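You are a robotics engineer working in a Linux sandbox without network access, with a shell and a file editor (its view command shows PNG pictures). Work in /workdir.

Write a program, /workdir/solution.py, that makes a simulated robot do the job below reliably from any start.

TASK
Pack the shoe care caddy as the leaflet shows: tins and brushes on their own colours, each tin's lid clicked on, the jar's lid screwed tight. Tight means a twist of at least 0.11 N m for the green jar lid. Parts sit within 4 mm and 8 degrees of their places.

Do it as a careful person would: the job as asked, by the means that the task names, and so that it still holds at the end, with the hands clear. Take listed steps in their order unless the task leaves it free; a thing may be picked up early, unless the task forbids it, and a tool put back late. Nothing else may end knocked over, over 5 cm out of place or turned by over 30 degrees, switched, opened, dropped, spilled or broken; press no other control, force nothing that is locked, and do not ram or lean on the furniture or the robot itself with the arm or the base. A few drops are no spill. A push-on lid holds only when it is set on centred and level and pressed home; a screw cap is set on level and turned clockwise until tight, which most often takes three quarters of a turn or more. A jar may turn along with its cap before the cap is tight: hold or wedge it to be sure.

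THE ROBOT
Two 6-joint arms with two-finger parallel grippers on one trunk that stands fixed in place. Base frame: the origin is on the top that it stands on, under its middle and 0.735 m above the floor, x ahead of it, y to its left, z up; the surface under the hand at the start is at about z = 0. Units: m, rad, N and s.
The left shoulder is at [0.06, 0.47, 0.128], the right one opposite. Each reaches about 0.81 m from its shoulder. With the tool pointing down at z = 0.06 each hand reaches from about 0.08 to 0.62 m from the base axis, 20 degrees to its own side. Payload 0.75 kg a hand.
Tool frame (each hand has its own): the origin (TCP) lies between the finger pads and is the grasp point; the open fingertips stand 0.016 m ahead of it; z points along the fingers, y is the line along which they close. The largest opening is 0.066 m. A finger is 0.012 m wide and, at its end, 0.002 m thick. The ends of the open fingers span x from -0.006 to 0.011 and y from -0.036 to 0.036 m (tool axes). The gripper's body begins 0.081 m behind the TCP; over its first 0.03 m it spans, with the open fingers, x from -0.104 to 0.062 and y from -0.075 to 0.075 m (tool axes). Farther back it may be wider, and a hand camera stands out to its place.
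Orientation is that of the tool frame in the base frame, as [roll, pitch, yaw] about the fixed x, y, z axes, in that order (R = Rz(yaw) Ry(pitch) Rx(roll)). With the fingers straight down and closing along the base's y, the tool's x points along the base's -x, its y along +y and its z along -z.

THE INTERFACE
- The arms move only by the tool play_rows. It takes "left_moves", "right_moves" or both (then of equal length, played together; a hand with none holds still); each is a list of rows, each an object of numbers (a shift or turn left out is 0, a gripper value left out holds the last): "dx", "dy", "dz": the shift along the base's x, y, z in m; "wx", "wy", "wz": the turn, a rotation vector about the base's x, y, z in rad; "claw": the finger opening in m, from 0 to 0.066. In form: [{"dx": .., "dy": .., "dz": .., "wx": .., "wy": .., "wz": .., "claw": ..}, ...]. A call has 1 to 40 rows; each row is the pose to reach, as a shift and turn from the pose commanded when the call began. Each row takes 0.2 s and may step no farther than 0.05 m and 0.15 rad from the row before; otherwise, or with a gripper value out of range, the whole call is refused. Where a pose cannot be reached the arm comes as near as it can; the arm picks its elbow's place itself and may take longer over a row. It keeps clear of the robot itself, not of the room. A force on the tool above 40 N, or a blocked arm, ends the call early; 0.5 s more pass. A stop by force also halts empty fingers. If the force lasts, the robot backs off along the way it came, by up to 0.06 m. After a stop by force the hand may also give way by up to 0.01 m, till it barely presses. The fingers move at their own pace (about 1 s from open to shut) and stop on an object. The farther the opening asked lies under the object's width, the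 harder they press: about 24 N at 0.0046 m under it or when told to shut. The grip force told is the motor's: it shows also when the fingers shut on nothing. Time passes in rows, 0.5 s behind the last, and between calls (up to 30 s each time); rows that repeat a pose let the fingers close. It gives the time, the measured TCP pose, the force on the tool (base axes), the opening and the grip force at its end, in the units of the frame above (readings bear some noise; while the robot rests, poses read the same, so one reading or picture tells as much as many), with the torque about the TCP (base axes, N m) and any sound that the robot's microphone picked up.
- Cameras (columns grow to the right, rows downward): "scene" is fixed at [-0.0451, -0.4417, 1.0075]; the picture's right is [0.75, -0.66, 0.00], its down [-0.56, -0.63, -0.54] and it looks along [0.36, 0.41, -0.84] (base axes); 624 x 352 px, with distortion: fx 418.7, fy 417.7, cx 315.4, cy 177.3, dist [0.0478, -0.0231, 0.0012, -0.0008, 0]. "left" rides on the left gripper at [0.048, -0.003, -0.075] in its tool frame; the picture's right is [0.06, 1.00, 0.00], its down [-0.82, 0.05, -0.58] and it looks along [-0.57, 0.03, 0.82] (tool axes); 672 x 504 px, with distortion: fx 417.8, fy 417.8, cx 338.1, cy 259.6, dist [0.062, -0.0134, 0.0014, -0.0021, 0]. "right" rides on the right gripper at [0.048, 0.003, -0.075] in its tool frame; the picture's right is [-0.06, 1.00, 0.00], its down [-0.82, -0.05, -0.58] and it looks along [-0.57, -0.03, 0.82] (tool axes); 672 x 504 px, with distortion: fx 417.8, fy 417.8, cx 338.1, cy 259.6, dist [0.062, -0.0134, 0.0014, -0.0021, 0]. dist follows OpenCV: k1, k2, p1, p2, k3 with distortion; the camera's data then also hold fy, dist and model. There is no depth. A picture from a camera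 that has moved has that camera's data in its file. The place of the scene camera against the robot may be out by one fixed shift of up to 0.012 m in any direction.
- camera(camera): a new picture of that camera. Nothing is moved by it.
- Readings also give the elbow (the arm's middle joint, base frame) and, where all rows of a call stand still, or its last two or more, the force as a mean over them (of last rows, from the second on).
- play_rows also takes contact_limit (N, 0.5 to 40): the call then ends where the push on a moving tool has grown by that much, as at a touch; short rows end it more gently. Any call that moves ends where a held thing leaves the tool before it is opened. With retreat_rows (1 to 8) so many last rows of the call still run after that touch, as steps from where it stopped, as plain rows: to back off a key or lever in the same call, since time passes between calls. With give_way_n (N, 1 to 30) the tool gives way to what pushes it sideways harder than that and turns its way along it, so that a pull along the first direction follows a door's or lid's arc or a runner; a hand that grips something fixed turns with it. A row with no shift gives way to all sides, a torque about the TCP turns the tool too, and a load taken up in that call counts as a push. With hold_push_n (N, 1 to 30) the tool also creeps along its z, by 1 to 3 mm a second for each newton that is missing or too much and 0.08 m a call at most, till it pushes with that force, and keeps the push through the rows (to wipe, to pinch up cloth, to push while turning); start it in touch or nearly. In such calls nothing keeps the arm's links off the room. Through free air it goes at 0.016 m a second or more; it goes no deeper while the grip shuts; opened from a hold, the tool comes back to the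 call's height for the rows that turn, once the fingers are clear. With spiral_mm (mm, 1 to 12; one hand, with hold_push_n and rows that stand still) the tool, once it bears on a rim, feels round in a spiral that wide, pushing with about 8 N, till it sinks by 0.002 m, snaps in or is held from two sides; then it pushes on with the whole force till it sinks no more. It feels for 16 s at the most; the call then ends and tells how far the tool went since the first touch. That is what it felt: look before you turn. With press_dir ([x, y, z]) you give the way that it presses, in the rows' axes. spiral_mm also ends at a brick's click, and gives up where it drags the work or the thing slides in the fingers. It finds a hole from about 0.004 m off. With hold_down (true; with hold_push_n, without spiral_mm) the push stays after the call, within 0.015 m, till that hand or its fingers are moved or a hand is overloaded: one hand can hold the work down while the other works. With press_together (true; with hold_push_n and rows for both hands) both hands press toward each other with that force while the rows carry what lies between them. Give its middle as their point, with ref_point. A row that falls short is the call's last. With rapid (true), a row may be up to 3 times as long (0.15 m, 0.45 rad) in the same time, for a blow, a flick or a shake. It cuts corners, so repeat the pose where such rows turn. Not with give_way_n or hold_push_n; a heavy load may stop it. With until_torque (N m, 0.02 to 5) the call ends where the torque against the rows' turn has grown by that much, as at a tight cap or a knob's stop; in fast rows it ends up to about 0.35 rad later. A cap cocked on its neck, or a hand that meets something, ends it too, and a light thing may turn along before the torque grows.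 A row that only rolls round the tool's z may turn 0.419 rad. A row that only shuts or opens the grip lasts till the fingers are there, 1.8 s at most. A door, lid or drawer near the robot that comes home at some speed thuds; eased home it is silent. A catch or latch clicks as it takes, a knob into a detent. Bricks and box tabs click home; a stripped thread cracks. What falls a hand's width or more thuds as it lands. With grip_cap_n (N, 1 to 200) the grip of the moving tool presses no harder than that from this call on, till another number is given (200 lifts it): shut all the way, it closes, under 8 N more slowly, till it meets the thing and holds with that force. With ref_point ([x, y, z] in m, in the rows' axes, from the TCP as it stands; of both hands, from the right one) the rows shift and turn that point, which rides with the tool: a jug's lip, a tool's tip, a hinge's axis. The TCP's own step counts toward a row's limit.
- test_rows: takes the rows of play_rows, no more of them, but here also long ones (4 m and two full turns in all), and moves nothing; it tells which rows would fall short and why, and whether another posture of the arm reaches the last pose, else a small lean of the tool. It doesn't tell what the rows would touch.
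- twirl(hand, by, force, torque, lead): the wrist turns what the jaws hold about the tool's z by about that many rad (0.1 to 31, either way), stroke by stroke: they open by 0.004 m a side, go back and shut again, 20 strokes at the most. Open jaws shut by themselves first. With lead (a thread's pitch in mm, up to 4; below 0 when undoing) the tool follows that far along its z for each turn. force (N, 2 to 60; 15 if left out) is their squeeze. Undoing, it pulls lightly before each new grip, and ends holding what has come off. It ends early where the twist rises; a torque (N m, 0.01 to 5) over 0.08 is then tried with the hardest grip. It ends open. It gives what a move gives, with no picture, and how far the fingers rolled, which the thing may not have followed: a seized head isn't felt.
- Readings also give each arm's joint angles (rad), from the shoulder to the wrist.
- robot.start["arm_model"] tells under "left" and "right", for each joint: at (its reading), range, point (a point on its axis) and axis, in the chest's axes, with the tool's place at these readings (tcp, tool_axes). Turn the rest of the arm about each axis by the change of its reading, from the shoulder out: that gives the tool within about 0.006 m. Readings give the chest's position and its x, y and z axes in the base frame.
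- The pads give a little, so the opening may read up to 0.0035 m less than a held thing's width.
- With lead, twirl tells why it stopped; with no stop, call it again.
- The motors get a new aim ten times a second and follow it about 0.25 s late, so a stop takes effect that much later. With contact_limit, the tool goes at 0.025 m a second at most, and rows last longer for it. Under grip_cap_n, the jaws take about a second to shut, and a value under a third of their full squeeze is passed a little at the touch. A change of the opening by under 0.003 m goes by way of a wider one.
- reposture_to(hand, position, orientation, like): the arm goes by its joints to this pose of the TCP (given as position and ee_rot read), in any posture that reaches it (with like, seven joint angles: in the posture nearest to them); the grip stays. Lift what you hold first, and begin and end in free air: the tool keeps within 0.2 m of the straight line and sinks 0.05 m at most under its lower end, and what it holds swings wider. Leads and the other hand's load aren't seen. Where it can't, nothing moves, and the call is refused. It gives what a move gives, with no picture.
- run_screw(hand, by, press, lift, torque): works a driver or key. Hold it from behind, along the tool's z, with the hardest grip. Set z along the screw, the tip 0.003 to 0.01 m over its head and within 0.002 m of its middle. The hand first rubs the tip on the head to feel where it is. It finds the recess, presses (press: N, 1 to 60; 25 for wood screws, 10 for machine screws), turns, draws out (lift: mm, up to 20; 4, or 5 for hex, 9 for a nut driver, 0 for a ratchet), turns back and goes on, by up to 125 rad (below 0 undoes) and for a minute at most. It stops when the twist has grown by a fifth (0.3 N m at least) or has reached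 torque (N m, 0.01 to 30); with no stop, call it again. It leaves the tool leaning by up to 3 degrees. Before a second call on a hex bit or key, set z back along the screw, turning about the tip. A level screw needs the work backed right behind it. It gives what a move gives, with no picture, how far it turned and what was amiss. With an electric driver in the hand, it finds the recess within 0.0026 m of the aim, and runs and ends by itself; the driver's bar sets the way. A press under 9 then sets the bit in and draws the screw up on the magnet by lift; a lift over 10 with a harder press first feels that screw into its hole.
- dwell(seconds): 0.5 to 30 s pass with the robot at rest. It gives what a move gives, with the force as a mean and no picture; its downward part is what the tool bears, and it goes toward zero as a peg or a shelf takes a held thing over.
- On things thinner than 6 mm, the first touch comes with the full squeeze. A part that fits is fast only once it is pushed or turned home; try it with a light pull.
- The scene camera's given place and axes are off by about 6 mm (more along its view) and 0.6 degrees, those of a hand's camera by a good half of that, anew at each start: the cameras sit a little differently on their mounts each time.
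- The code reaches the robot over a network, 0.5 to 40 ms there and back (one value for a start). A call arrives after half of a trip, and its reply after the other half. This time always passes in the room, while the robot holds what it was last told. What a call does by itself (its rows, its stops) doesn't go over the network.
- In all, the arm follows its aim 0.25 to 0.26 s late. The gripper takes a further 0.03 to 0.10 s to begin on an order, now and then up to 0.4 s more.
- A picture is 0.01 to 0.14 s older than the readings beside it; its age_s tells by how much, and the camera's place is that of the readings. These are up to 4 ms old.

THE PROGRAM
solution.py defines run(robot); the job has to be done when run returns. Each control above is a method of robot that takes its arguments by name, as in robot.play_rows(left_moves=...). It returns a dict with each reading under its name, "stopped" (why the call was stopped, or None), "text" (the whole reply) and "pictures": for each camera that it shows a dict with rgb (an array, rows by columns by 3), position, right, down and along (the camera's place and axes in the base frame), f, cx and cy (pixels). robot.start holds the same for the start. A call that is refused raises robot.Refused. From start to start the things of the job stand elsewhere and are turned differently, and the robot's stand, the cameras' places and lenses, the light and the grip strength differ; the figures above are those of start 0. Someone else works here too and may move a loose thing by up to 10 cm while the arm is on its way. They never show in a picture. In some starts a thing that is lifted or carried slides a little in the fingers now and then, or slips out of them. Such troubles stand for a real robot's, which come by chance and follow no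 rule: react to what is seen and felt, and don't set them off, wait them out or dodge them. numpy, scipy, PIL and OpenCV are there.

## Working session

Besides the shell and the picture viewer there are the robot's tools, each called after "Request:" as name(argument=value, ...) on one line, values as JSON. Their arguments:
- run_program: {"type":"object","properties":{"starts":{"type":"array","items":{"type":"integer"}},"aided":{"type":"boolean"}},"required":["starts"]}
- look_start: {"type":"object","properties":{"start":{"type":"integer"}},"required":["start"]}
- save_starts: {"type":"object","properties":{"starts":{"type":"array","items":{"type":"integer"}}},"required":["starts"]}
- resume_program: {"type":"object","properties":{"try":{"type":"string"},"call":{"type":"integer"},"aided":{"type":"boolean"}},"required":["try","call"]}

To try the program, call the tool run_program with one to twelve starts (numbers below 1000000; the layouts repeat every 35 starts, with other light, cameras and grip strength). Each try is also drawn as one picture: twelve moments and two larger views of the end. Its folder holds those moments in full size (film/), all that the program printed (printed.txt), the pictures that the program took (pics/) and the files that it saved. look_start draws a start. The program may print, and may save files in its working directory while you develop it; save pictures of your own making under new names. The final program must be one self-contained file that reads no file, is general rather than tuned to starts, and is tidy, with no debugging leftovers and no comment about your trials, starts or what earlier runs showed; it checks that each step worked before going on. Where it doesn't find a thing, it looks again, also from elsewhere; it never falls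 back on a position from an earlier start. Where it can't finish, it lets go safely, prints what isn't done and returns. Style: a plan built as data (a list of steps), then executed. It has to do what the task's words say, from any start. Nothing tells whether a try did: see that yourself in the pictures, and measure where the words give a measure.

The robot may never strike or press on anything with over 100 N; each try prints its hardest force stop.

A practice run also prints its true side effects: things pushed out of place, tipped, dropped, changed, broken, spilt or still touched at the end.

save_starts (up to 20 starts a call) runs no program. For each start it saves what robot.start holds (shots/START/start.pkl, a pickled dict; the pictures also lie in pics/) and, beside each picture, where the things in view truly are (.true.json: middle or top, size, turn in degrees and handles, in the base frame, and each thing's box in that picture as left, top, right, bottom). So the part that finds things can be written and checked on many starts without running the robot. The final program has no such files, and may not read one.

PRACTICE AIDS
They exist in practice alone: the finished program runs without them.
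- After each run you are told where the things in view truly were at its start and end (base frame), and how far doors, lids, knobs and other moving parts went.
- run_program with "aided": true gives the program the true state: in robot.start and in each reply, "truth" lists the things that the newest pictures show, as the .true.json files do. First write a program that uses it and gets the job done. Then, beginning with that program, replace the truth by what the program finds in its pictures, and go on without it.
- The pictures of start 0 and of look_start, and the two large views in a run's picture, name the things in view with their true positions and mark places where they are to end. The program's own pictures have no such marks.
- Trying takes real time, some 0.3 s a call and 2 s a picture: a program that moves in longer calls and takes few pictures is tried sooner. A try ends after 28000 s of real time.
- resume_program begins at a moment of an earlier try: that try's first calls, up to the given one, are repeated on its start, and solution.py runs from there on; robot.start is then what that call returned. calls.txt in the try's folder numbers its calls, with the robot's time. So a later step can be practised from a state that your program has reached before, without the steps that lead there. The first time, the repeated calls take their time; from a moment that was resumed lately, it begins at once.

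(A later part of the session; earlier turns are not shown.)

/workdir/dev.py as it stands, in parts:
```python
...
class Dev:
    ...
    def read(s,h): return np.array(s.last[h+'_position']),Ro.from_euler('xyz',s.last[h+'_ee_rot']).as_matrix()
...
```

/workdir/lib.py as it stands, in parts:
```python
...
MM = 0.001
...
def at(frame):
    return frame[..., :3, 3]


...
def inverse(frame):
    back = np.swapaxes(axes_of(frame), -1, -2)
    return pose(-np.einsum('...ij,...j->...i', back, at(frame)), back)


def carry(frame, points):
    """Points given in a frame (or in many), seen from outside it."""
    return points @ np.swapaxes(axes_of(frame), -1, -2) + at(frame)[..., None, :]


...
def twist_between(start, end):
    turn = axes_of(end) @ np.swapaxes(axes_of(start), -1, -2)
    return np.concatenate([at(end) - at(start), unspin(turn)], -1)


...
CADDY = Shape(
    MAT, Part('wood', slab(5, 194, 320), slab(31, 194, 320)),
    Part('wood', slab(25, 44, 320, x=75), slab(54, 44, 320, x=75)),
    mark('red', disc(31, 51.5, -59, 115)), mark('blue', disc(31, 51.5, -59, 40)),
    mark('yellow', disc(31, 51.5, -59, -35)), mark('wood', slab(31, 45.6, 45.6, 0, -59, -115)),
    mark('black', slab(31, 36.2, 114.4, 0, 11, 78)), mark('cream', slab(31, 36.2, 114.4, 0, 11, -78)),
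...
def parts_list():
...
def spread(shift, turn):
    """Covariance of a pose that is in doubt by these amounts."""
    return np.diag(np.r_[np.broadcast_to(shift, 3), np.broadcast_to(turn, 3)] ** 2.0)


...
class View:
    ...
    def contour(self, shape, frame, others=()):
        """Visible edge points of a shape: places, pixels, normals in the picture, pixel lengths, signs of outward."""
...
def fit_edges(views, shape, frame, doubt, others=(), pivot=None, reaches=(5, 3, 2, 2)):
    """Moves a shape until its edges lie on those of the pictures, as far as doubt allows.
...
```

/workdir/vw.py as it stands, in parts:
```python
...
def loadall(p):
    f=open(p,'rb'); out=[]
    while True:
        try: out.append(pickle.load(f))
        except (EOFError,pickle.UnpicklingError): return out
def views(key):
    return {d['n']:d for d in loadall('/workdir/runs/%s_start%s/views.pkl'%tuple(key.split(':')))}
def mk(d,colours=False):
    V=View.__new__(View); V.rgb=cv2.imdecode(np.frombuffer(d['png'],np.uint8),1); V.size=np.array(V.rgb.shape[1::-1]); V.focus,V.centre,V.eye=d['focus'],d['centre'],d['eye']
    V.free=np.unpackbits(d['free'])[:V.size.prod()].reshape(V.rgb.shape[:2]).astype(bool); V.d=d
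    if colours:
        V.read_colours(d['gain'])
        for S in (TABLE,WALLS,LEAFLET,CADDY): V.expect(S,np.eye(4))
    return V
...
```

```bash
cd /workdir && cat src/i_job.py dev0.py st.sh nl.sh vw.py rt.py vm.py pv.py
```

```text
# ---------------------------------------------------------------- the job

POKE = pose(np.array([2.8, 0, 28.7]) * MM, tool_axes())
TIGHT = 0.11
WRIST_FRICTION = 0.05
ATTEMPTS = 5
REVIEW = [(0, -60, 0.27, 25, 30), (30, -60, 0.27, 80, 35)]


class Packer(Handler):
    """The steps of the job."""

    def named(self, name):
        return next(thing for thing in self.things if thing.name == name)

    def find(self, thing):
        self.locate([thing])
        if thing.frame is None:
            raise Trouble(thing.name + ' is not to be found')
        thing.frame = squared(thing.kind, thing.frame)

    def move(self, thing, leg):
        arm, width, tool, stop, cost = leg
        note('LEG', thing.name, arm.side, cost, 'from', at(thing.frame) * 1e3, 'z', tool[:3, 2] * 100, 'to', 'home' if stop is None else at(stop) * 1e3)
        self.take(arm, thing, width, tool)
        self.set_down(arm, *((thing.entry, thing.depth) if stop is None else (stop, 0)))
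        self.let_go(arm)

    def set_aside(self, thing):
        leg = self.first_leg(thing, aside=True)
        if leg is None:
            raise Trouble(thing.name + ' cannot be set aside')
        self.move(thing, leg)

    def make_room(self, thing):
        """Sets aside the nearest thing that bars the way to this one."""
        others = [other for other in self.things[1:] if other is not thing and other.frame is not None and not other.fast]
        for other in sorted(others, key=lambda other: size(at(other.frame) - at(thing.frame)) + 0.1 * other.packed)[:5]:
            frame, other.frame = other.frame, None
            freed = self.first_leg(thing) is not None
            other.frame = frame
            if freed and self.first_leg(other, aside=True) is not None:
                return self.set_aside(other)
        raise Trouble(thing.name + ' is out of reach')

    def stranded(self, order):
        """The things that are best set aside now, as those before them will stand in the way."""
        def cost(thing, aside):
            leg = self.first_leg(thing, aside) if thing.frame is not None else None
            return np.inf if leg is None else leg[-1]

        frames, later = [thing.frame for thing in order], []
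        for thing in order:
            later.append(cost(thing, False))
            thing.frame = thing.home
        for thing, frame in zip(order, frames):
            thing.frame = frame
        return [thing for thing, worst in zip(order, later) if worst > 3 and cost(thing, True) + 1 < worst]

    def place(self, thing):
        """Gets a thing to its place, by as many legs as it takes."""
        for _ in range(5):
            self.find(thing)
            thing.packed = self.at_home(thing)
            if thing.packed:
                return
            leg = self.first_leg(thing)
            if leg is None:
                self.make_room(thing)
            else:
                self.move(thing, leg)
        raise Trouble(thing.name + ' does not stay in its place')

    def reach(self, lid, grip, opening, wound=False):
        """Brings the arm that suits it best to a pose at a lid, if asked with the wrist wound back."""
        options = [self.costs(arm, lid, lid.frame[None], 0.02, grip[None], np.array([opening])) for arm in self.arms]
        arm, (cost, tools) = min(zip(self.arms, options), key=lambda option: option[1][0].min())
        if not np.isfinite(cost).all():
            raise Trouble(lid.name + ' is out of reach')
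        tool = tools[0, 0]
        if wound:
            tool = tool @ pose(axes=about(Z, arm.limits[5, 0] + 0.3 - arm.solve(tool)[5]))
        self.approach(arm, lid, tool, opening)
        return arm

    def click(self, lid):
        """Presses a lid home with the shut fingertips."""
        arm = self.reach(lid, POKE, 0.0)
        for force in (8, 14, 20):
            if 'snap' not in arm.sounds:
                arm.press(force)
                note('press', force, arm.sounds)
        self.withdraw(arm, lid)
        lid.packed = self.at_home(lid)
        lid.fast = lid.packed and (lid.fast or lid.frame[2, 3] < lid.home[2, 3] + 0.5 * MM)
        if not lid.fast:
            raise Trouble(lid.name + ' has not clicked on')

    def screw(self, lid):
        """Turns a lid clockwise, stroke by stroke, until it is down on the jar and takes the torque."""
        grip, opening = lid.kind.grips[lid.kind.grips[:, 2, 2].argmin()], gape(lid.kind.widths[0], LEAVING)
        for _ in range(5):
            lid.frame = pose(at(lid.frame))
            arm = self.reach(lid, grip, opening, wound=True)
            arm.claw(0, grip_cap_n=12)
            torque = arm.twist(0.6 * MM, TIGHT + 2 * WRIST_FRICTION)
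            note('twisted', arm.reply['stopped'], arm.q[5], '%.3f' % torque, arm.opening * 1e3, at(arm.tool()) * 1e3)
            arm.claw(opening, grip_cap_n=200)
            lid.frame = shifted(lid.frame, -min(2 * MM, lid.frame[2, 3] - lid.home[2, 3] + THREAD) * Z)
            self.withdraw(arm, lid)
            lid.packed = self.at_home(lid)
            if not lid.packed:
                break
            lid.fast = torque > TIGHT + WRIST_FRICTION and lid.home[2, 3] - lid.frame[2, 3] > THREAD - 2 * MM
            if lid.fast:
                return
        raise Trouble(lid.name + ' is not tight')

    def recover(self):
        """Frees the hands after a mishap: puts down what is held, else opens and backs off."""
        for arm in self.arms:
            thing = arm.held
            if thing is not None and arm.gripping:
                self.put_away(arm)
            elif thing is not None:
                arm.held, thing.last_seen = None, arm.tool() @ arm.grip
                arm.claw(gape(max(arm.width, arm.opening), LEAVING))
            if self.gaps(arm, arm.q, hand_balls(arm.opening)).min() < 0.012:
                self.glide(arm, arm.tool() @ pose(-0.03 * Z))

    def review(self):
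        """Looks over the caddy; what is not seen in its place is no longer counted as packed."""
        views = self.tour(REVIEW)
        covered = [thing.under for thing in self.things if thing.packed]
        for thing in self.things:
            near = facing(views, thing.shape, thing.frame) if thing.packed and thing not in covered else []
            if near:
                seen = Sighting(near, thing.shape, thing.frame, spread(2 * MM, 0.04), self.screens(thing))
                note('review', thing, near[0], seen, thing.frame)
                thing.frame = seen.frame
                if seen.share < 0.3 or not self.at_home(thing):
                    thing.lose()

    def done(self, action, name):
        thing = self.named(name)
        return thing.packed and (action == 'place' or thing.fast)

    def ready(self, action, name):
        thing = self.named(name)
        return thing.packed if action != 'place' else thing.under is None or thing.under.packed

    def attempt(self, action, *arguments):
        """Does something; if that goes wrong, frees the hands again. Returns whether it worked."""
        try:
            self.tried = []
            action(*arguments)
            return True
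        except Trouble as trouble:
            note('TROUBLE', trouble)
        for _ in range(6):
            self.shunned, self.tried = self.shunned + self.tried, []
            try:
                self.recover()
                return False
            except Trouble as trouble:
                note('RECOVER FAILED', trouble)
        raise Trouble('a hand cannot be freed')

    def execute(self, plan):
        order = [self.named(name) for action, name in plan if action == 'place']
        self.attempt(self.locate, self.things, self.survey())
        note('found')
        for thing in self.stranded(order):
            self.attempt(self.set_aside, thing)
        failures, reviewed = dict.fromkeys(plan, 0), False
        while True:
            steps = [step for step in plan if not self.done(*step) and self.ready(*step) and failures[step] < ATTEMPTS]
            if steps:
                action, name = steps[0]
                note('STEP', action, name)
                failures[action, name] += 0.5 if self.attempt(getattr(self, action), self.named(name)) else 1
                reviewed = False
            elif reviewed:
                break
            else:
                reviewed = True
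                self.attempt(self.review)


# The leaflet's steps, in its order.
PLAN = [('place', 'first dauber'), ('place', 'second dauber'), ('place', 'horn'),
        ('place', 'eraser'), ('place', 'stick'),
        ('place', 'black brush'), ('place', 'beige brush'),
        ('place', 'red tin'), ('place', 'blue tin'), ('place', 'yellow tin'),
        ('place', 'red lid'), ('click', 'red lid'),
        ('place', 'blue lid'), ('click', 'blue lid'),
        ('place', 'yellow lid'), ('click', 'yellow lid'),
        ('place', 'jar'), ('place', 'jar lid'), ('screw', 'jar lid')]


def run(robot):
    packer = Packer(robot)
    note('packer', packer)
    try:
        packer.execute(PLAN)
    except Trouble as trouble:
        print('Stopped:', trouble)
    for arm in packer.arms:
        try:
            packer.park(arm)
        except Trouble as trouble:
            print('The', arm.side, 'arm is not parked:', trouble)
    for step in PLAN:
        if not packer.done(*step):
            print('Not done:', *step)
# ---- dev only
import sys,pickle,time,traceback; sys.path.insert(0,'/workdir')
np.set_printoptions(linewidth=200,suppress=True,precision=1)
LOG=open('notes.txt','w',buffering=1); DEV={'n':0,'calls':0,'t':0,'truth':{}}
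def say(*a): print('%4d %5.0f'%(DEV['calls'],DEV['t']),*[('%.2f'%x if isinstance(x,(float,np.floating)) else x) for x in a],file=LOG)
TN={'first dauber':'dauber brush','second dauber':'dauber brush','horn':'pocket horn','eraser':'suede eraser','stick':'proofing stick','black brush':'black travel brush','beige brush':'beige travel brush','jar':'shoe cream jar','jar lid':'green jar lid','block':'drying block'}
for c in('red','blue','yellow'): TN[c+' tin']=c+' wax tin'; TN[c+' lid']=c+' wax lid'
def offset():
    L,R=DEV['cell'].arms; off=(L.shoulder-L.model.base+R.shoulder-R.model.base)/2
    return np.array([min((.358,.308),key=lambda x:abs(x-off[0])),min((.042,-.008),key=lambda x:abs(x-off[1])),0])
def vs_truth(thing,frame):
    mid=carry(frame,thing.shape.middle[None])[0]; c=[t for t in DEV.get('last_truth') or [] if t['name']==TN[thing.name]]
    if not c: return ''
    t=min(c,key=lambda t:size(np.array(t['centre'])-offset()-mid))
    return 'err %s tilt %.0f/%d'%((mid-np.array(t['centre'])+offset())*1e3,np.arccos(frame[2,2].clip(-1,1))/DEG,t['tilt'])
def note(tag,*a):
    if a and isinstance(a[0],Thing) and len(a)==4:
        thing,view,seen,before=a; DEV['n']+=1; im=view.rgb[...,::-1].copy()
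        oth=DEV['cell'].screens(thing)
        for u in view.contour(thing.shape,seen.frame,oth)[1]: cv2.circle(im,tuple(np.rint(u*8).astype(int).tolist()),6,(0,255,0),-1,cv2.LINE_AA,3)
        for u in view.contour(CADDY,np.eye(4),[(thing.shape,seen.frame)]+oth[2:])[1]: cv2.circle(im,tuple(np.rint(u*8).astype(int).tolist()),6,(255,255,0),-1,cv2.LINE_AA,3)
        cv2.imwrite('p%03d.jpg'%DEV['n'],im[::-1,::-1])
        pickle.dump(dict(png=cv2.imencode('.jpg',view.rgb,[1,97,cv2.IMWRITE_JPEG_SAMPLING_FACTOR,cv2.IMWRITE_JPEG_SAMPLING_FACTOR_444])[1].tobytes(),n=DEV['n'],tag=tag,name=thing.name,eye=view.eye,focus=view.focus,centre=view.centre,free=np.packbits(view.free),frame=seen.frame,before=before,tool=view.arm.tool(),gain=view.arm.gain,opening=view.arm.opening,cad=view.share,truth=DEV.get('last_truth'),off=offset(),others=[(t.name,t.frame) for t in DEV['cell'].things if t.frame is not None and t is not thing]),open('views.pkl','ab'))
        say('   ',tag,'p%d'%DEV['n'],thing.name,'cad',view.share,'sh',seen.share,'od',seen.odds,'move',twist_between(before,seen.frame)*1e3,vs_truth(thing,seen.frame))
    elif tag=='packer': DEV['cell']=a[0]
    elif tag=='found':
        say('found; cpu',time.process_time())
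        for t in DEV['cell'].things: say('  ',t.name,None if t.frame is None else at(t.frame)*1e3,'' if t.frame is None else vs_truth(t,t.frame))
    else: say(tag,*a)
class Watched:
    def __init__(s,robot): s.r=robot; s.start=robot.start; s.Refused=robot.Refused; s.log=open('log.pkl','ab')
    def __getattr__(s,name):
        def call(**kw):
            if DEV['calls']>DEV.get('most',1300): raise SystemError('too many calls')
            r=getattr(s.r,name)(**kw); DEV['calls']+=1; DEV['t']=r.get('t',DEV['t'])
            if r.get('truth') is not None and r.get('pictures'): DEV['last_truth']=r['truth']
            pickle.dump((name,kw,{k:v for k,v in r.items() if k not in('pictures','truth')}),s.log)
            if r.get('stopped'): say('  STOPPED',r['stopped'][:110])
            if r.get('heard'): say('  SOUND',r['heard'])
            return r
        return call
_run=run
def run(robot):
    try: _run(Watched(robot))
    except Exception: say(traceback.format_exc()); raise
    finally: say('END cpu',time.process_time())
#!/bin/bash
# st.sh run [starts]: troubles and ends
r=$1; shift
for d in $( [ $# -gt 0 ] && for s in $@; do echo runs/${r}_start$s; done || ls -d runs/${r}_start*); do
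echo "== ${d##*start}: $(grep -E "TROUBLE|RECOVER|STOPPED|END|Error|SOUND" $d/notes.txt | grep -v "torque grew\|SOUND snap$" | sed 's/  */ /g; s/^ //; s/^\([0-9]*\) [0-9]* /\1 /; s/TROUBLE //' | cut -c1-90 | uniq -c | sed 's/^ *1 //; s/^ *\([0-9]*\) \([0-9]* [a-zA-Z]\)/\1x \2/' | tr '\n' ';' | cut -c1-900) $(cat $d/printed.txt | tr '\n' ';' | cut -c1-300)"
done
#!/bin/bash
# nl.sh run:start from to [regex] : notes between call numbers
awk -v a=$2 -v b=$3 '$1>=a && $1<=b' runs/${1%%:*}_start${1##*:}/notes.txt | grep -E "${4:-.}" | sed 's/  */ /g; s/^ //; s/^\([0-9]*\) [0-9]* /\1 /; s/\[ /[/g; s/ \]/]/g' | cut -c1-${5:-150}
from lib import *
import pickle,sys,glob
from tools import sheet
np.set_printoptions(linewidth=200,suppress=True,precision=1)
def loadall(p):
    f=open(p,'rb'); out=[]
    while True:
        try: out.append(pickle.load(f))
        except (EOFError,pickle.UnpicklingError): return out
def views(key):
    return {d['n']:d for d in loadall('/workdir/runs/%s_start%s/views.pkl'%tuple(key.split(':')))}
def mk(d,colours=False):
    V=View.__new__(View); V.rgb=cv2.imdecode(np.frombuffer(d['png'],np.uint8),1); V.size=np.array(V.rgb.shape[1::-1]); V.focus,V.centre,V.eye=d['focus'],d['centre'],d['eye']
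    V.free=np.unpackbits(d['free'])[:V.size.prod()].reshape(V.rgb.shape[:2]).astype(bool); V.d=d
    if colours:
        V.read_colours(d['gain'])
        for S in (TABLE,WALLS,LEAFLET,CADDY): V.expect(S,np.eye(4))
    return V
def zoom(V,shape,frame,out=420,draw=True,others=(),margin=14):
    px=V.project(carry(frame,shape.corners))[0]; lo,hi=px.min(0).clip(0,V.size),px.max(0).clip(0,V.size); c=(lo+hi)/2; k=out/((hi-lo).max()+2*margin)
    M=np.array([[-k,0,out/2+k*c[0]],[0,-k,out/2+k*c[1]]]); im=cv2.warpAffine(np.ascontiguousarray(V.rgb[...,::-1]),M,(out,out),flags=cv2.INTER_CUBIC)
    im=(255*(im/255.)**.75).astype(np.uint8)
    if draw:
        for u in V.contour(shape,frame,others)[1]: cv2.circle(im,tuple(np.rint((M@np.r_[u,1])*8).astype(int).tolist()),8,(0,255,0),-1,cv2.LINE_AA,3)
    return im
if __name__=='__main__':
    D=views(sys.argv[1]); o=dict(a.split('=') for a in sys.argv[2:] if '=' in a); ns=[int(a) for a in sys.argv[2:] if '=' not in a]; by={t.name:t for t in parts_list()}
    sheet([zoom(mk(D[n]),by[D[n]['name']].shape,D[n]['frame'],int(o.get('out',420)),int(o.get('draw',1))) for n in ns],'v/a.png',int(o.get('cols',4)),labels=ns)
from vw import *
import data,lib,time
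lib.note=lambda *a:None
def state(key,n,side):
    C=data.load(0,Packer); d=views(key)[n]; by={t.name:t for t in C.things}
    for nm,F in d['others']+[(d['name'],d['frame'])]: by[nm].frame=F
    for A in C.arms:
        A.model.errors=np.zeros(15); A.model.first_base=A.shoulder-d['off']
        data.setq(A,A.solve(d['tool']) if A.side==side else A.rest)
    A=C.arms[side=='right']; A.reply[side+'_opening']=d['opening']; return C,A
if __name__=='__main__':
  for key,n,side in (('019:37',max(n for n,d in views('019:37').items() if 'dauber' in d['name']),'left'),('019:42',86,'right')):
    C,A=state(key,n,side); h=C.hand(A); print(key,n,A.q*100,at(A.tool())*1e3,A.tool()[:3,2]*100,strain(A,A.q)); print(C.gaps(A,A.q,h)*1e3,'\n',C.gaps(A,A.rest,h)*1e3)
    t=time.time(); r=C.route(A,A.rest,h); print(None if r is None else len(r),time.time()-t)
from vw import *
o=dict(a.split('=') for a in sys.argv[1:] if '=' in a); by={t.name:t for t in parts_list()}; ims=[];lab=[]; run=o.get('run','019'); cache={}
for a in sys.argv[1:]:
    if '=' in a: continue
    s,ns=a.split(':'); D=cache.setdefault(s,views(run+':'+s))
    for n in map(int,ns.split(',')):
        d=D[n]; ims.append(zoom(mk(d),by[d['name']].shape,d['frame'],int(o.get('out',400)),int(o.get('draw',1)),margin=int(o.get('margin',14)))); lab.append('%s:%d'%(s,n))
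sheet(ims,'v/a.png',int(o.get('cols',4)),labels=lab)
import sys,cv2
from tools import sheet
run=sys.argv[1]; ims=[];lab=[]; o=dict(a.split('=') for a in sys.argv[2:] if '=' in a)
for a in sys.argv[2:]:
    if '=' in a: continue
    s,ns=a.split(':')
    for n in ns.split(','):
        im=cv2.imread('runs/%s_start%s/p%03d.jpg'%(run,s,int(n))); k=float(o.get('k',1)); ims.append(cv2.resize(im,None,fx=k,fy=k,interpolation=cv2.INTER_AREA)); lab.append(s+':'+n)
sheet(ims,'v/a.png',int(o.get('cols',2)),labels=lab)
```

```bash
cd /workdir && ./st.sh 021; cat ed.py par.sh build.sh; ls runs/021_start56 | head -20
```

```text
== 35: 72 first dauber is not where it was;182 second dauber does not go in;197 RECOVER FAILED second dauber is not where it was;209 SOUND thud;428 beige brush is not where it was;468 the grip does not suit the place;603 yellow lid is not where it was;721 END cpu 110.42; 
== 36: 202 first dauber is not where it was;235 STOPPED stopped in row 6 (right hand): the force on the tool passed its limit at 41 N ;235 stopped in row 6 (right hand): the force on the tool passed its limit at 41 N (the rea;239 second dauber is not where it was;337 eraser does not go in;339 RECOVER FAILED no room for the eraser;341 RECOVER FAILED no room for the eraser;343 RECOVER FAILED no room for the eraser;345 RECOVER FAILED no room for the eraser;347 RECOVER FAILED no room for the eraser;349 RECOVER FAILED no room for the eraser;350 END cpu 100.24; Stopped: a hand cannot be freed;Not done: place eraser;Not done: place stick;Not done: place black brush;Not done: place beige brush;Not done: place red tin;Not done: place blue tin;Not done: place yellow tin;Not done: place red lid;Not done: click red lid;Not done: place blue lid;Not done: click bl
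== 37: 78 first dauber is not where it was;90 second dauber is not in the fingers;4x 95 second dauber is out of reach;230 red tin is not where it was;442 END cpu 114.21; Not done: place second dauber;
== 40: 55 STOPPED stopped in row 8 (right hand): the force on the tool passed its limit at 40 N (;55 stopped in row 8 (right hand): the force on the tool passed its limit at 40 N (the read;59 first dauber is not where it was;151 eraser is not where it was;363 blue lid has not clicked on;380 blue lid does not go in;396 RECOVER FAILED blue lid does not go in;413 RECOVER FAILED blue lid does not go in;459 blue lid has not clicked on;491 blue lid has not clicked on;623 END cpu 100.89; 
== 42: 172 first dauber is not where it was;207 SOUND thud;268 second dauber is not where it was;308 SOUND thud;728 jar is not to be found;830 jar is not to be found;932 jar is not to be found;1034 jar is not to be found;1136 jar is not to be found;1147 END cpu 263.97; Not done: place jar;Not done: place jar lid;Not done: screw jar lid;
== 47: 56 STOPPED stopped in row 8 (right hand): the force on the tool passed its limit at 40 N (;56 stopped in row 8 (right hand): the force on the tool passed its limit at 40 N (the read;60 first dauber is not where it was;128 second dauber is not where it was;135 SOUND thud;195 STOPPED stopped in row 11 (right hand): the held thing left the tool; the commanded po;195 SOUND thud;195 stopped in row 11 (right hand): the held thing left the tool; the commanded pose is no;196 SOUND thud;307 second dauber is not to be found;418 second dauber is not to be found;422 second dauber is out of reach;803 END cpu 177.45; Not done: place second dauber;
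== 51: 67 first dauber is not where it was;103 SOUND thud, thud;146 STOPPED stopped in row 10 (right hand): the force on the tool passed its limit at 40 N;146 stopped in row 10 (right hand): the force on the tool passed its limit at 40 N (the re;150 second dauber is not where it was;3x 154 second dauber is out of reach;245 eraser does not go in;652 END cpu 135.49; Not done: place second dauber;
== 56: 111 second dauber is not where it was;144 SOUND thud;265 second dauber is not where it was;367 black brush is not where it was;499 the hand does not get to the black brush;569 blue tin does not go in;676 STOPPED stopped in row 4 (left hand): the held thing left the tool; the commanded pose;676 stopped in row 4 (left hand): the held thing left the tool; the commanded pose is now ;744 jar does not go in;832 END cpu 126.96; 
== 61: 61 first dauber is not in the fingers;110 second dauber is not where it was;144 SOUND thud, thud, thud;213 STOPPED stopped in row 1 (right hand): the held thing left the tool; the commanded pos;213 stopped in row 1 (right hand): the held thing left the tool; the commanded pose is now;264 STOPPED stopped in row 9 (right hand): the held thing left the tool; the commanded pos;264 stopped in row 9 (right hand): the held thing left the tool; the commanded pose is now;330 beige brush has shifted;372 beige brush does not go in;388 RECOVER FAILED beige brush does not go in;437 beige brush does not go in;684 END cpu 119.55; 
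== 64: 95 STOPPED stopped in row 6 (right hand): the force on the tool passed its limit at 40 N (;95 stopped in row 6 (right hand): the force on the tool passed its limit at 40 N (the read;100 second dauber is not where it was;163 horn does not go in;175 RECOVER FAILED horn is not where it was;187 STOPPED stopped in row 4 (left hand): the held thing left the tool; the commanded pose;187 stopped in row 4 (left hand): the held thing left the tool; the commanded pose is now ;203 horn is not in the fingers;257 STOPPED stopped in row 11 (right hand): the force on the tool passed its limit at 44 N;257 stopped in row 11 (right hand): the force on the tool passed its limit at 44 N (the re;258 stick is out of reach;3x 259 stick is out of reach;261 black brush has shifted;278 out of reach;339 black brush does not go in;550 blue lid has not clicked on;577 blue lid has not clicked on;655 the hand does not  Not done: place stick;
def sub(p,a,b,n=1):
    p='/workdir/src/'+p if '/' not in p else p
    s=open(p).read(); assert s.count(a)>=1,(p,a); assert n!=1 or s.count(a)==1,('many',p,a); open(p,'w').write(s.replace(a,b))
def between(p,a,b,new):
    p='/workdir/src/'+p if '/' not in p else p
    s=open(p).read(); i=s.index(a); j=s.index(b,i+1) if b else len(s); open(p,'w').write(s[:i]+new+s[j:])
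#!/bin/bash
export OMP_NUM_THREADS=1 OPENBLAS_NUM_THREADS=1
python3 $1 0 1 2 3 5 6 > /tmp/a.txt 2>&1 & python3 $1 8 9 12 21 27 29 >/tmp/b.txt 2>&1; wait; cat /tmp/a.txt /tmp/b.txt
#!/bin/bash
# usage: build.sh [extra files]  -> lib.py (sources only) and solution.py (sources + extras)
cd /workdir
: > lib.py
for f in src/*.py; do cat $f >> lib.py; printf '\n\n' >> lib.py; done
if [ $# -gt 0 ]; then cat lib.py "$@" > solution.py; fi
calls.txt
film
film.png
log.pkl
notes.txt
p001.jpg
p002.jpg
p003.jpg
p004.jpg
p005.jpg
p006.jpg
p007.jpg
p008.jpg
p009.jpg
p010.jpg
p011.jpg
p012.jpg
p013.jpg
p014.jpg
p015.jpg
```

```bash
cd /workdir && cat > c1.py <<'E'
from vw import *
for s in (35,36,37,40,42,47,51,56,61,64):
    D=views('021:%d'%s); 
    h=np.array([d['cad'] for d in D.values() if d['tag']=='held']); r=np.array([d['cad'] for d in D.values() if d['tag']!='held'])
    print(s,'held',len(h),np.percentile(h,[5,25,50,75])*100,(h<.75).mean().round(2),'refit',len(r),np.percentile(r,[5,25,50,75])*100,(r<.75).mean().round(2))
E
python3 c1.py
```

```text
35 held 139 [53.1 83.2 88.9 94.8] 0.09 refit 66 [14.3 85.2 92.1 97.2] 0.12
36 held 47 [49.6 68.4 81.2 85.3] 0.34 refit 15 [ 0.  65.3 89.2 93.7] 0.33
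37 held 87 [65.  83.8 89.9 94.2] 0.11 refit 46 [73.  88.5 91.7 95.2] 0.07
40 held 126 [ 0.  80.6 91.9 97.2] 0.15 refit 68 [66.4 89.7 94.4 97.8] 0.07
42 held 75 [ 0.  82.  88.4 94.7] 0.13 refit 52 [ 0.  87.9 94.5 99. ] 0.13
47 held 95 [ 0.  79.8 87.4 94. ] 0.22 refit 57 [63.5 84.2 91.2 96.1] 0.14
51 held 126 [ 0.  87.2 91.5 95.9] 0.1 refit 60 [ 0.  86.4 94.1 97.9] 0.12
56 held 201 [50.  70.5 82.1 89.8] 0.33 refit 70 [52.1 74.8 86.5 93.8] 0.27
61 held 133 [ 0.  76.9 90.  93.8] 0.23 refit 64 [73.3 89.2 93.8 97.3] 0.06
64 held 154 [68.5 87.4 93.1 96.7] 0.06 refit 74 [41.6 89.8 93.1 98.3] 0.09
```

```bash
cd /workdir && cat > c2.py <<'E'
from vw import *
D=views('021:56'); print([(n,d['name'],round(d['cad'],2)) for n,d in D.items() if d['cad']<.75])
E
python3 c2.py; python3 pv.py 021 56:173,236,200,150
```

```text
[(1, 'jar', np.float64(0.26)), (6, 'first dauber', np.float64(0.56)), (15, 'second dauber', np.float64(0.73)), (16, 'second dauber', np.float64(0.72)), (69, 'second dauber', np.float64(0.7)), (98, 'stick', np.float64(0.72)), (104, 'black brush', 0.0), (105, 'black brush', np.float64(0.52)), (128, 'black brush', np.float64(0.74)), (130, 'black brush', np.float64(0.74)), (131, 'black brush', np.float64(0.74)), (135, 'black brush', np.float64(0.73)), (137, 'black brush', np.float64(0.64)), (138, 'black brush', np.float64(0.68)), (139, 'black brush', np.float64(0.74)), (140, 'black brush', np.float64(0.71)), (141, 'black brush', np.float64(0.69)), (142, 'black brush', np.float64(0.73)), (143, 'black brush', np.float64(0.6)), (146, 'black brush', np.float64(0.69)), (149, 'black brush', np.float64(0.73)), (162, 'red tin', np.float64(0.46)), (163, 'red tin', np.float64(0.56)), (164, 'red tin', np.float64(0.58)), (165, 'red tin', np.float64(0.5)), (166, 'red tin', np.float64(0.56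)), (167, 'red tin', np.float64(0.5)), (168, 'red tin', np.float64(0.55)), (169, 'red tin', np.float64(0.52)), (170, 'red tin', np.float64(0.59)), (172, 'blue tin', np.float64(0.6)), (173, 'blue tin', np.float64(0.59)), (174, 'blue tin', np.float64(0.64)), (175, 'blue tin', np.float64(0.59)), (176, 'blue tin', np.float64(0.59)), (177, 'blue tin', np.float64(0.48)), (178, 'blue tin', np.float64(0.51)), (179, 'blue tin', np.float64(0.6)), (181, 'blue tin', 0.0), (182, 'blue tin', 0.0), (183, 'blue tin', 0.0), (185, 'blue tin', np.float64(0.7)), (192, 'yellow tin', np.float64(0.56)), (193, 'yellow tin', np.float64(0.49)), (194, 'yellow tin', np.float64(0.67)), (195, 'yellow tin', np.float64(0.74)), (196, 'yellow tin', np.float64(0.57)), (197, 'yellow tin', np.float64(0.6)), (198, 'yellow tin', np.float64(0.71)), (199, 'yellow tin', np.float64(0.74)), (201, 'red lid', np.float64(0.59)), (202, 'red lid', np.float64(0.65)), (203, 'red lid', np.float64(0.57)), (204, 'red lid', np.float64(0.62)), (205, 'red lid', np.float64(0.39)), (206, 'red lid', np.float64(0.72)), (213, 'blue lid', np.float64(0.75)), (216, 'yellow lid', np.float64(0.73)), (217, 'yellow lid', np.float64(0.66)), (218, 'yellow lid', np.float64(0.55)), (219, 'yellow lid', np.float64(0.45)), (220, 'yellow lid', np.float64(0.52)), (225, 'jar', np.float64(0.65)), (227, 'jar', np.float64(0.72)), (228, 'jar', np.float64(0.68)), (229, 'jar', np.float64(0.7)), (230, 'jar', np.float64(0.59)), (233, 'jar', np.float64(0.65)), (234, 'jar', np.float64(0.7)), (235, 'jar', np.float64(0.68)), (236, 'jar', np.float64(0.62)), (237, 'jar', np.float64(0.54)), (238, 'jar', np.float64(0.44)), (239, 'jar', np.float64(0.66)), (244, 'jar', np.float64(0.75)), (246, 'jar', np.float64(0.3)), (247, 'jar', np.float64(0.67)), (248, 'jar', np.float64(0.67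)), (250, 'jar', np.float64(0.72)), (253, 'jar lid', np.float64(0.75)), (255, 'jar lid', np.float64(0.74)), (256, 'jar lid', np.float64(0.75)), (258, 'jar lid', np.float64(0.43)), (264, 'eraser', np.float64(0.73)), (265, 'stick', np.float64(0.73)), (267, 'beige brush', np.float64(0.73))]
```

View /workdir/v/a.png

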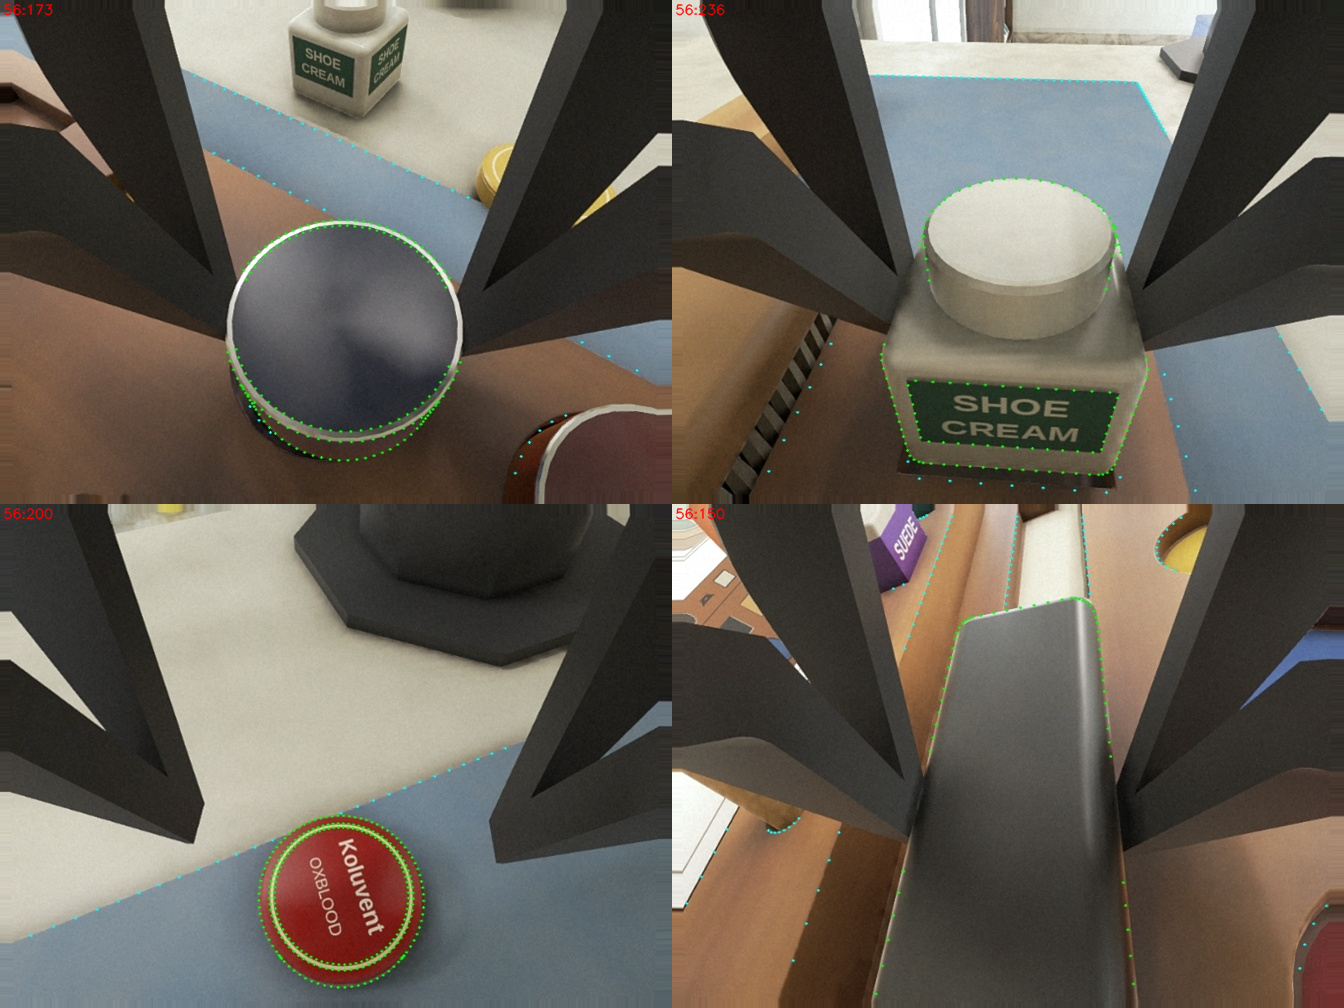

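```bash
cd /workdir && cat > c3.py <<'E'
from vw import *
by={t.name:t for t in parts_list()}
key=sys.argv[1]
D=views(key)
for n,d in D.items():
    if d['cad']>=.75 or d['tag']!='held' or n<int(sys.argv[2]) or n>int(sys.argv[3]): continue
    V=mk(d); others=[(by[a].shape,F) for a,F in d['others']]+[(by[d['name']].shape,d['frame'])]
    out=[]
    for sh,tu,re in ((.4*MM,.002,(8,5,3,2,2)),(1.5*MM,.008,(12,8,8,5,3,2,2)),(3*MM,.015,(20,14,10,8,5,3,2,2))):
        F,known,share=fit_edges([V],CADDY,np.eye(4),spread(sh,tu),others,at(V.eye),re)
        eye=inverse(F)@V.eye; tw=twist_between(V.eye,eye); tip=carry(inverse(F),at(d['frame'])[None])[0]-at(d['frame'])
        out.append('%.2f %s'%(share,tip*1e3))
    print(n,d['name'],'%.2f'%d['cad'],len(V.contour(CADDY,np.eye(4),others)[0]),*out,tw*1e3,sep=' | ')
E
OMP_NUM_THREADS=1 python3 c3.py 021:56 160 260
```

```text
162 | red tin | 0.46 | 65 | 0.58 [-0.3  0.7  0.3] | 0.74 [-1.7  1.1 -0.2] | 0.77 [-1.9  1.1 -0.1] | [-2.8  1.6  0.3 -2.9 -9.6  3.7]
163 | red tin | 0.56 | 61 | 0.60 [-0.7  1.   0. ] | 0.84 [-1.9  1.3 -0.4] | 0.84 [-2.   1.3 -0.4] | [ -3.    1.5  -0.   -0.6 -10.4   3.8]
164 | red tin | 0.58 | 62 | 0.54 [-0.1  0.9  0.1] | 0.76 [-0.9  1.3  0.2] | 0.87 [-1.   1.2  0.3] | [ -2.2   1.9   0.8  -4.3 -13.    7. ]
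165 | red tin | 0.50 | 61 | 0.50 [-0.3  0.7  0.2] | 0.81 [-1.5  0.9  0.2] | 0.85 [-1.6  0.9  0.1] | [ -3.    1.2   0.6  -1.4 -14.3   4.1]
166 | red tin | 0.56 | 63 | 0.53 [-0.3  0.7  0.1] | 0.79 [-0.7  0.8  0.5] | 0.77 [-0.8  0.8  0.5] | [ -2.1   0.5   0.7   2.6 -12.   -0.1]
167 | red tin | 0.50 | 56 | 0.52 [-0.3  1.  -0.1] | 0.80 [-1.2  1.2 -0.3] | 0.90 [-1.4  1.2 -0.4] | [ -2.7   1.2  -0.1   0.9 -12.7   2.9]
168 | red tin | 0.55 | 54 | 0.47 [-0.1  1.3 -0.1] | 0.80 [-1.1  1.6 -0.1] | 0.92 [-1.2  1.5 -0.2] | [ -2.6   1.3   0.    2.6 -12.9   2.4]
169 | red tin | 0.52 | 53 | 0.49 [-0.4  1.1 -0. ] | 0.81 [-1.3  1.2 -0.1] | 0.93 [-1.5  1.2 -0.2] | [ -2.8   1.    0.1   2.4 -12.4   2.1]
172 | blue tin | 0.60 | 69 | 0.50 [-0.6  0.2 -0.2] | 0.91 [-1.4  0.6  0.2] | 0.92 [-1.5  0.7  0.3] | [ -2.8   0.1   0.9   6.1 -13.    0.2]
173 | blue tin | 0.59 | 43 | 0.54 [ 0.1 -0.1 -0.2] | 0.89 [-0.3  1.1  1.3] | 0.86 [-0.7  1.2  1.1] | [ -2.6   0.8   1.7   4.8 -17.3   1.3]
174 | blue tin | 0.64 | 56 | 0.51 [ 0.1  0.2 -0.1] | 0.93 [-1.2  0.7 -0.2] | 0.84 [-1.2  0.8 -0.2] | [ -2.2  -0.5   0.3  10.6 -10.6  -5.5]
175 | blue tin | 0.59 | 51 | 0.61 [ 0.2 -0.  -0.1] | 0.84 [-1.5  0.9 -0.2] | 0.91 [-1.4  0.8  0.1] | [ -2.9  -0.3   0.6   9.9 -14.5  -2.9]
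176 | blue tin | 0.59 | 55 | 0.53 [ 0.2  0.1 -0. ] | 0.94 [-1.4  0.8  0. ] | 0.93 [-1.4  0.8  0.2] | [ -2.6  -0.5   0.7  11.2 -12.6  -5.9]
177 | blue tin | 0.48 | 53 | 0.50 [ 0.   0.2 -0.3] | 0.92 [-0.7  1.1  0.3] | 0.95 [-0.6  1.   0.6] | [ -2.3   0.1   1.2   7.8 -16.   -2.7]
178 | blue tin | 0.51 | 55 | 0.50 [-0.1  0.3 -0.3] | 0.91 [-1.3  1.5 -0.5] | 0.91 [-1.3  1.5 -0.3] | [ -2.4   0.2   0.3  10.6 -11.6  -4.3]
179 | blue tin | 0.60 | 64 | 0.45 [-0.1  0.5 -0.5] | 0.90 [-1.5  0.9 -0.1] | 0.94 [-1.6  0.9  0.1] | [ -3.3   0.2   0.9   7.  -17.4  -0.3]
181 | blue tin | 0.00 | 0 | 0.00 [0. 0. 0.] | 0.00 [0. 0. 0.] | 0.00 [0. 0. 0.] | [0. 0. 0. 0. 0. 0.]
182 | blue tin | 0.00 | 0 | 0.00 [0. 0. 0.] | 0.00 [0. 0. 0.] | 0.00 [0. 0. 0.] | [0. 0. 0. 0. 0. 0.]
183 | blue tin | 0.00 | 0 | 0.00 [0. 0. 0.] | 0.00 [0. 0. 0.] | 0.00 [0. 0. 0.] | [0. 0. 0. 0. 0. 0.]
192 | yellow tin | 0.56 | 82 | 0.52 [-0.4 -0.  -0.3] | 0.81 [-1.   1.  -0.4] | 0.87 [-1.1  0.9  0.2] | [ -2.9   1.4   0.8  -3.4 -18.9   3.6]
193 | yellow tin | 0.49 | 77 | 0.51 [-0.2  0.4  0.1] | 0.87 [-0.8  1.  -0.3] | 0.87 [-0.8  1.  -0.2] | [ -2.5   1.4   0.4  -2.3 -17.9   5.1]
194 | yellow tin | 0.67 | 68 | 0.51 [-0.2  0.2  0.4] | 0.90 [-1.   1.1 -0.2] | 0.88 [-0.9  1.1 -0.1] | [ -2.7   1.3   0.4  -0.6 -18.3   2.9]
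195 | yellow tin | 0.74 | 66 | 0.54 [ 0.1  0.3 -0.2] | 0.92 [-0.   1.3 -0.1] | 0.92 [-0.   1.3  0. ] | [ -2.    1.1   0.5   2.2 -20.3   1.7]
196 | yellow tin | 0.57 | 70 | 0.65 [-0.3  0.4  0.4] | 0.81 [-1.3  1.5 -0.7] | 0.83 [-1.2  1.6 -0.4] | [ -2.9   2.1   0.   -2.9 -17.5   6.9]
197 | yellow tin | 0.60 | 54 | 0.58 [ 0.  -0.   0.1] | 0.89 [-0.4  1.7 -0.1] | 0.90 [-0.4  1.7 -0. ] | [ -2.2   1.8   0.4   0.3 -18.4   5. ]
198 | yellow tin | 0.71 | 53 | 0.58 [0.  0.5 0.3] | 0.76 [-0.3  1.5 -0. ] | 0.89 [-0.3  1.5  0.1] | [ -2.1   1.    0.3   4.8 -18.    3. ]
201 | red lid | 0.59 | 67 | 0.61 [-1.1  0.4 -0.6] | 0.99 [-2.   0.7  0.1] | 0.99 [-2.2  0.7  0.2] | [ -3.7   0.6   0.7   1.8 -16.5   0.6]
202 | red lid | 0.65 | 60 | 0.65 [-0.7  0.6 -0.3] | 1.00 [-1.4  0.5  0.9] | 1.00 [-1.5  0.6  0.9] | [ -2.9   0.4   1.4   2.2 -15.1   2.3]
203 | red lid | 0.57 | 62 | 0.66 [-0.7  0.5  0.2] | 1.00 [-1.1  0.6  0.7] | 1.00 [-1.2  0.6  0.7] | [ -2.7   0.6   1.1   1.  -15.2   3.3]
217 | yellow lid | 0.66 | 80 | 0.53 [-0.8 -0.3 -0.5] | 0.94 [-1.7  1.2 -0.6] | 0.89 [-1.8  1.2 -0. ] | [ -3.4   1.4   0.5  -1.3 -18.4   2.3]
218 | yellow lid | 0.55 | 73 | 0.61 [-0.5  0.2 -0.2] | 0.91 [-0.9  1.7  0.2] | 0.91 [-0.9  1.8  0.4] | [ -2.3   2.    0.9  -1.5 -17.4   4.6]
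219 | yellow lid | 0.45 | 64 | 0.48 [-0.   0.4 -0.1] | 0.92 [-0.5  1.1  0.5] | 0.92 [-0.5  1.1  0.6] | [ -2.2   1.2   1.1  -0.3 -20.    3.2]
225 | jar | 0.65 | 76 | 0.71 [-0.   0.3 -0.4] | 0.83 [-1.2  0.1 -1. ] | 0.93 [-1.3 -0.1 -1.6] | [-2.   0.1 -1.8 -2.5 -4.6  4. ]
227 | jar | 0.72 | 78 | 0.69 [-0.2  0.5 -0.6] | 0.78 [-0.5  0.6 -0.6] | 0.76 [-1.   0.4 -1.3] | [-1.6  0.5 -1.4 -1.3 -4.7  3.1]
228 | jar | 0.68 | 75 | 0.68 [-0.7 -0.2  0. ] | 0.79 [-1.6 -0.5 -0.5] | 0.81 [-1.8 -0.5 -0.5] | [-2.3 -0.2 -0.7 -3.2 -4.7  1.3]
229 | jar | 0.70 | 73 | 0.70 [-0.1  0.6 -0.4] | 0.92 [-1.7  0.2 -1.6] | 0.92 [-1.8  0.1 -1.8] | [-2.3  0.1 -1.9 -0.6 -4.6  1.9]
230 | jar | 0.59 | 73 | 0.56 [-0.4  0.9 -0.4] | 0.82 [-1.9  0.4 -1.8] | 0.90 [-2.   0.5 -1.8] | [-2.5  0.4 -1.7  0.6 -3.8  1.8]
233 | jar | 0.65 | 75 | 0.70 [-0.1  0.6 -0. ] | 0.82 [-1.6  0.1 -1.2] | 0.96 [-2.   0.  -1.5] | [-2.6  0.3 -1.7 -2.7 -3.9  4.6]
234 | jar | 0.70 | 75 | 0.73 [-0.3  0.2 -0.4] | 0.79 [-0.7  0.4 -0.1] | 0.82 [-1.   0.1 -0.8] | [-1.7  0.4 -1.  -3.7 -4.5  3.6]
235 | jar | 0.68 | 75 | 0.65 [-0.2  0.6 -0.3] | 0.82 [-1.3  0.3 -1. ] | 0.96 [-2.  -0.  -1.8] | [-2.7  0.4 -2.1 -4.7 -5.2  4.4]
236 | jar | 0.62 | 75 | 0.62 [ 0.1  0.8 -0.1] | 0.83 [-1.5  0.3 -1.5] | 0.83 [-1.6  0.3 -1.5] | [-2.2  0.5 -1.7 -2.7 -4.   3.4]
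237 | jar | 0.54 | 75 | 0.45 [-0.1  0.5 -0.2] | 0.82 [-1.5  0.7 -1.5] | 0.94 [-2.   0.6 -1.9] | [-2.8  0.8 -2.  -2.4 -4.9  5. ]
238 | jar | 0.44 | 75 | 0.47 [ 0.1  0.4 -0.1] | 0.89 [-1.6  0.8 -0.6] | 0.85 [-1.6  0.8 -0.7] | [-2.3  0.9 -0.8 -1.1 -4.2  5. ]
239 | jar | 0.66 | 70 | 0.66 [-0.1  0.4 -0.3] | 0.84 [-1.  -0.3 -1.6] | 0.88 [-1.7 -0.2 -2.2] | [-2.2 -0.  -2.3 -1.9 -3.4  2.6]
246 | jar | 0.30 | 15 | 0.05 [-0.1  0.7  0. ] | 0.85 [-1.7  1.7  0.3] | 0.85 [-1.7  1.7  0.4] | [-0.8  1.2 -0.2  3.7  8.9 -1.1]
247 | jar | 0.67 | 16 | 0.67 [-0.6  1.  -0.1] | 0.55 [ 0.4  1.2 -0. ] | 0.76 [-0.8  1.3 -0.3] | [-1.3  1.8  0.  -5.4 -4.3 -0.6]
248 | jar | 0.67 | 11 | 0.64 [ 0.   1.1 -0.1] | 0.79 [-0.4  1.3 -0.1] | 0.77 [-0.   1.3  0. ] | [-0.2  1.7  0.1  0.6 -1.9  6.3]
253 | jar lid | 0.75 | 64 | 0.57 [-1.1  1.   0.3] | 0.79 [-1.7  1.2  0.6] | 0.91 [-2.8  1.1  0.4] | [ -5.2   0.9   0.3   1.6 -23.2  -1.4]
255 | jar lid | 0.74 | 50 | 0.75 [-0.8  0.9  0.2] | 0.74 [-1.1  1.  -0.1] | 0.92 [-2.   1.1  0.2] | [ -4.5   1.1   0.2   0.2 -25.   -0.4]
```

```bash
cd /workdir && cat > c4.py <<'E'
from vw import *
import re
by={t.name:t for t in parts_list()}
for s in sys.argv[1:]:
    key='021:'+s; D=views(key); log=loadall('runs/021_start%s/log.pkl'%s)
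    call={int(m.group(2)):int(m.group(1)) for m in re.finditer(r'^\s*(\d+)\s+\d+\s+\w+ p(\d+) ',open('runs/021_start%s/notes.txt'%s).read(),re.M)}
    out=[]
    for n,d in D.items():
        if d['tag']=='review': continue
        name,kw,r=log[call[n]-1]
        if name!='camera': print('?',n,name); continue
        side=kw['camera']
        V=mk(d); others=[(by[a].shape,F) for a,F in d['others']]+[(by[d['name']].shape,d['frame'])]
        F,known,share=fit_edges([V],CADDY,np.eye(4),spread(3*MM,.02),others,at(V.eye),(20,14,10,8,5,3,2,2))
        k=call[n]-2
        hist=[np.array(x[2][side+'_joint angles']) for x in log[max(0,k-8):k+1] if side+'_joint angles' in x[2]]
        out.append(dict(n=n,side=side,tag=d['tag'],name=d['name'],q=np.array(r[side+'_joint angles']),hist=hist,eye=inverse(F)@V.eye,known=known,share=share,count=len(V.contour(CADDY,np.eye(4),others)[0]),old=V.eye,cad=d['cad'],call=call[n],force=r[side+'_ft_force'],last=log[k][1]))
    pickle.dump(out,open('/tmp/eyes%s.pkl'%s,'wb')); print(s,len(out),np.percentile([o['share'] for o in out],[10,25,50])*100)
E
export OMP_NUM_THREADS=1; (python3 c4.py 56 36 61 35 & python3 c4.py 40 47 64 51; wait); cat data.py
```

```text
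import pickle,cv2,numpy as np,sys,json
import lib
from lib import *
np.set_printoptions(linewidth=200,suppress=True,precision=1)
STARTS=[0,1,2,3,5,6,8,9,12,21,27,29]
TN={'first dauber':'dauber brush','second dauber':'dauber brush','horn':'pocket horn','eraser':'suede eraser','stick':'proofing stick','black brush':'black travel brush','beige brush':'beige travel brush','jar':'shoe cream jar','jar lid':'green jar lid','block':'drying block'}
for c in('red','blue','yellow'): TN[c+' tin']=c+' wax tin'; TN[c+' lid']=c+' wax lid'
def setq(A,q):
    z=np.zeros(7); z[REAL_JOINTS]=q*A.mirror; A.reply=dict(A.reply,**{A.side+'_joint angles':z})
def pic(d,c):
    p=dict(d['pictures'][c]); p['rgb']=cv2.imdecode(np.frombuffer(p['png'],np.uint8),1)[...,::-1].copy(); return p
def load(s,cls=Cell):
    D=f'runs/011_start{s}/'; log=pickle.load(open(D+'log.pkl','rb')); sv=pickle.load(open(D+'survey.pkl','rb'))
    class R: start=dict(log[0],pictures={c:pic(log[0],c) for c in log[0]['pictures']})
    C=cls(R()); C.views=[]; by={A.side:A for A in C.arms}
    for A,e in zip(C.arms,sv['errors']): A.model.errors=e
    for v in sv['views']:
        A=by[v['side']]; exp=A.model.expect(v['q'])[0]; V=View(pic(log[v['i']],A.side),v['eye'] if v['share']>.75 else exp); V.side=A.side; V.miss=twist_between(exp,V.eye); V.share=v['share']; V.q,V.oq=v['q'],v['oq']
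        T=V.eye@inverse(A.model.mount); V.block([carry(T,(c+Y*.033)*[1,k,1]) for c in FINGER for k in(1,-1)]); A.gain=v['gain']; V.read_colours(A.gain); C.views.append(V)
    for A in C.arms:
        px=[[],[],[]]; vs=[V for V in C.views if V.side==A.side]
        for V in vs:
            lab=np.zeros(V.cells.shape,int)
            for S in (TABLE,LEAFLET,CADDY):
                p,f=V.expect(S,np.eye(4)); lab[f]=p[f]
            for k in range(3): px[k].append(V.colours[(lab==k+1)&V.usable&(V.depth<.55)][::7])
        A.gain=np.exp(np.mean([np.log(np.array(c)/np.median(np.vstack(p),0)) for c,p in zip([(205,197,175),(130,139,138),(148,100,62)],px)],0))
        for V in vs: V.read_colours(A.gain)
    L,R=C.arms; off=(L.shoulder-L.model.base+R.shoulder-R.model.base)/2
    C.off=np.array([min((.358,.308),key=lambda x:abs(x-off[0])),min((.042,-.008),key=lambda x:abs(x-off[1])),0]); T={}
    for d in log:
        for t in d.get('truth') or []: T[t['name'],tuple(t['centre'])]=dict(t,c=np.array(t['centre'])-C.off)
    C.truth=list(T.values()); C.bodies=C.furniture
    return CTraceback (most recent call last):
  File "/workdir/c4.py", line 17, in <module>
    out.append(dict(n=n,side=side,tag=d['tag'],name=d['name'],q=np.array(r[side+'_joint angles']),hist=hist,eye=inverse(F)@V.eye,known=known,share=share,count=len(V.contour(CADDY,np.eye(4),others)[0]),old=V.eye,cad=d['cad'],call=call[n],force=r[side+'_ft_force'],last=log[k][1]))
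                                                                         ~^^^^^^^^^^^^^^^^^^^^^^
KeyError: 'right_joint angles'
Traceback (most recent call last):
  File "/workdir/c4.py", line 17, in <module>
    out.append(dict(n=n,side=side,tag=d['tag'],name=d['name'],q=np.array(r[side+'_joint angles']),hist=hist,eye=inverse(F)@V.eye,known=known,share=share,count=len(V.contour(CADDY,np.eye(4),others)[0]),old=V.eye,cad=d['cad'],call=call[n],force=r[side+'_ft_force'],last=log[k][1]))
                                                                         ~^^^^^^^^^^^^^^^^^^^^^^
KeyError: 'left_joint angles'
```

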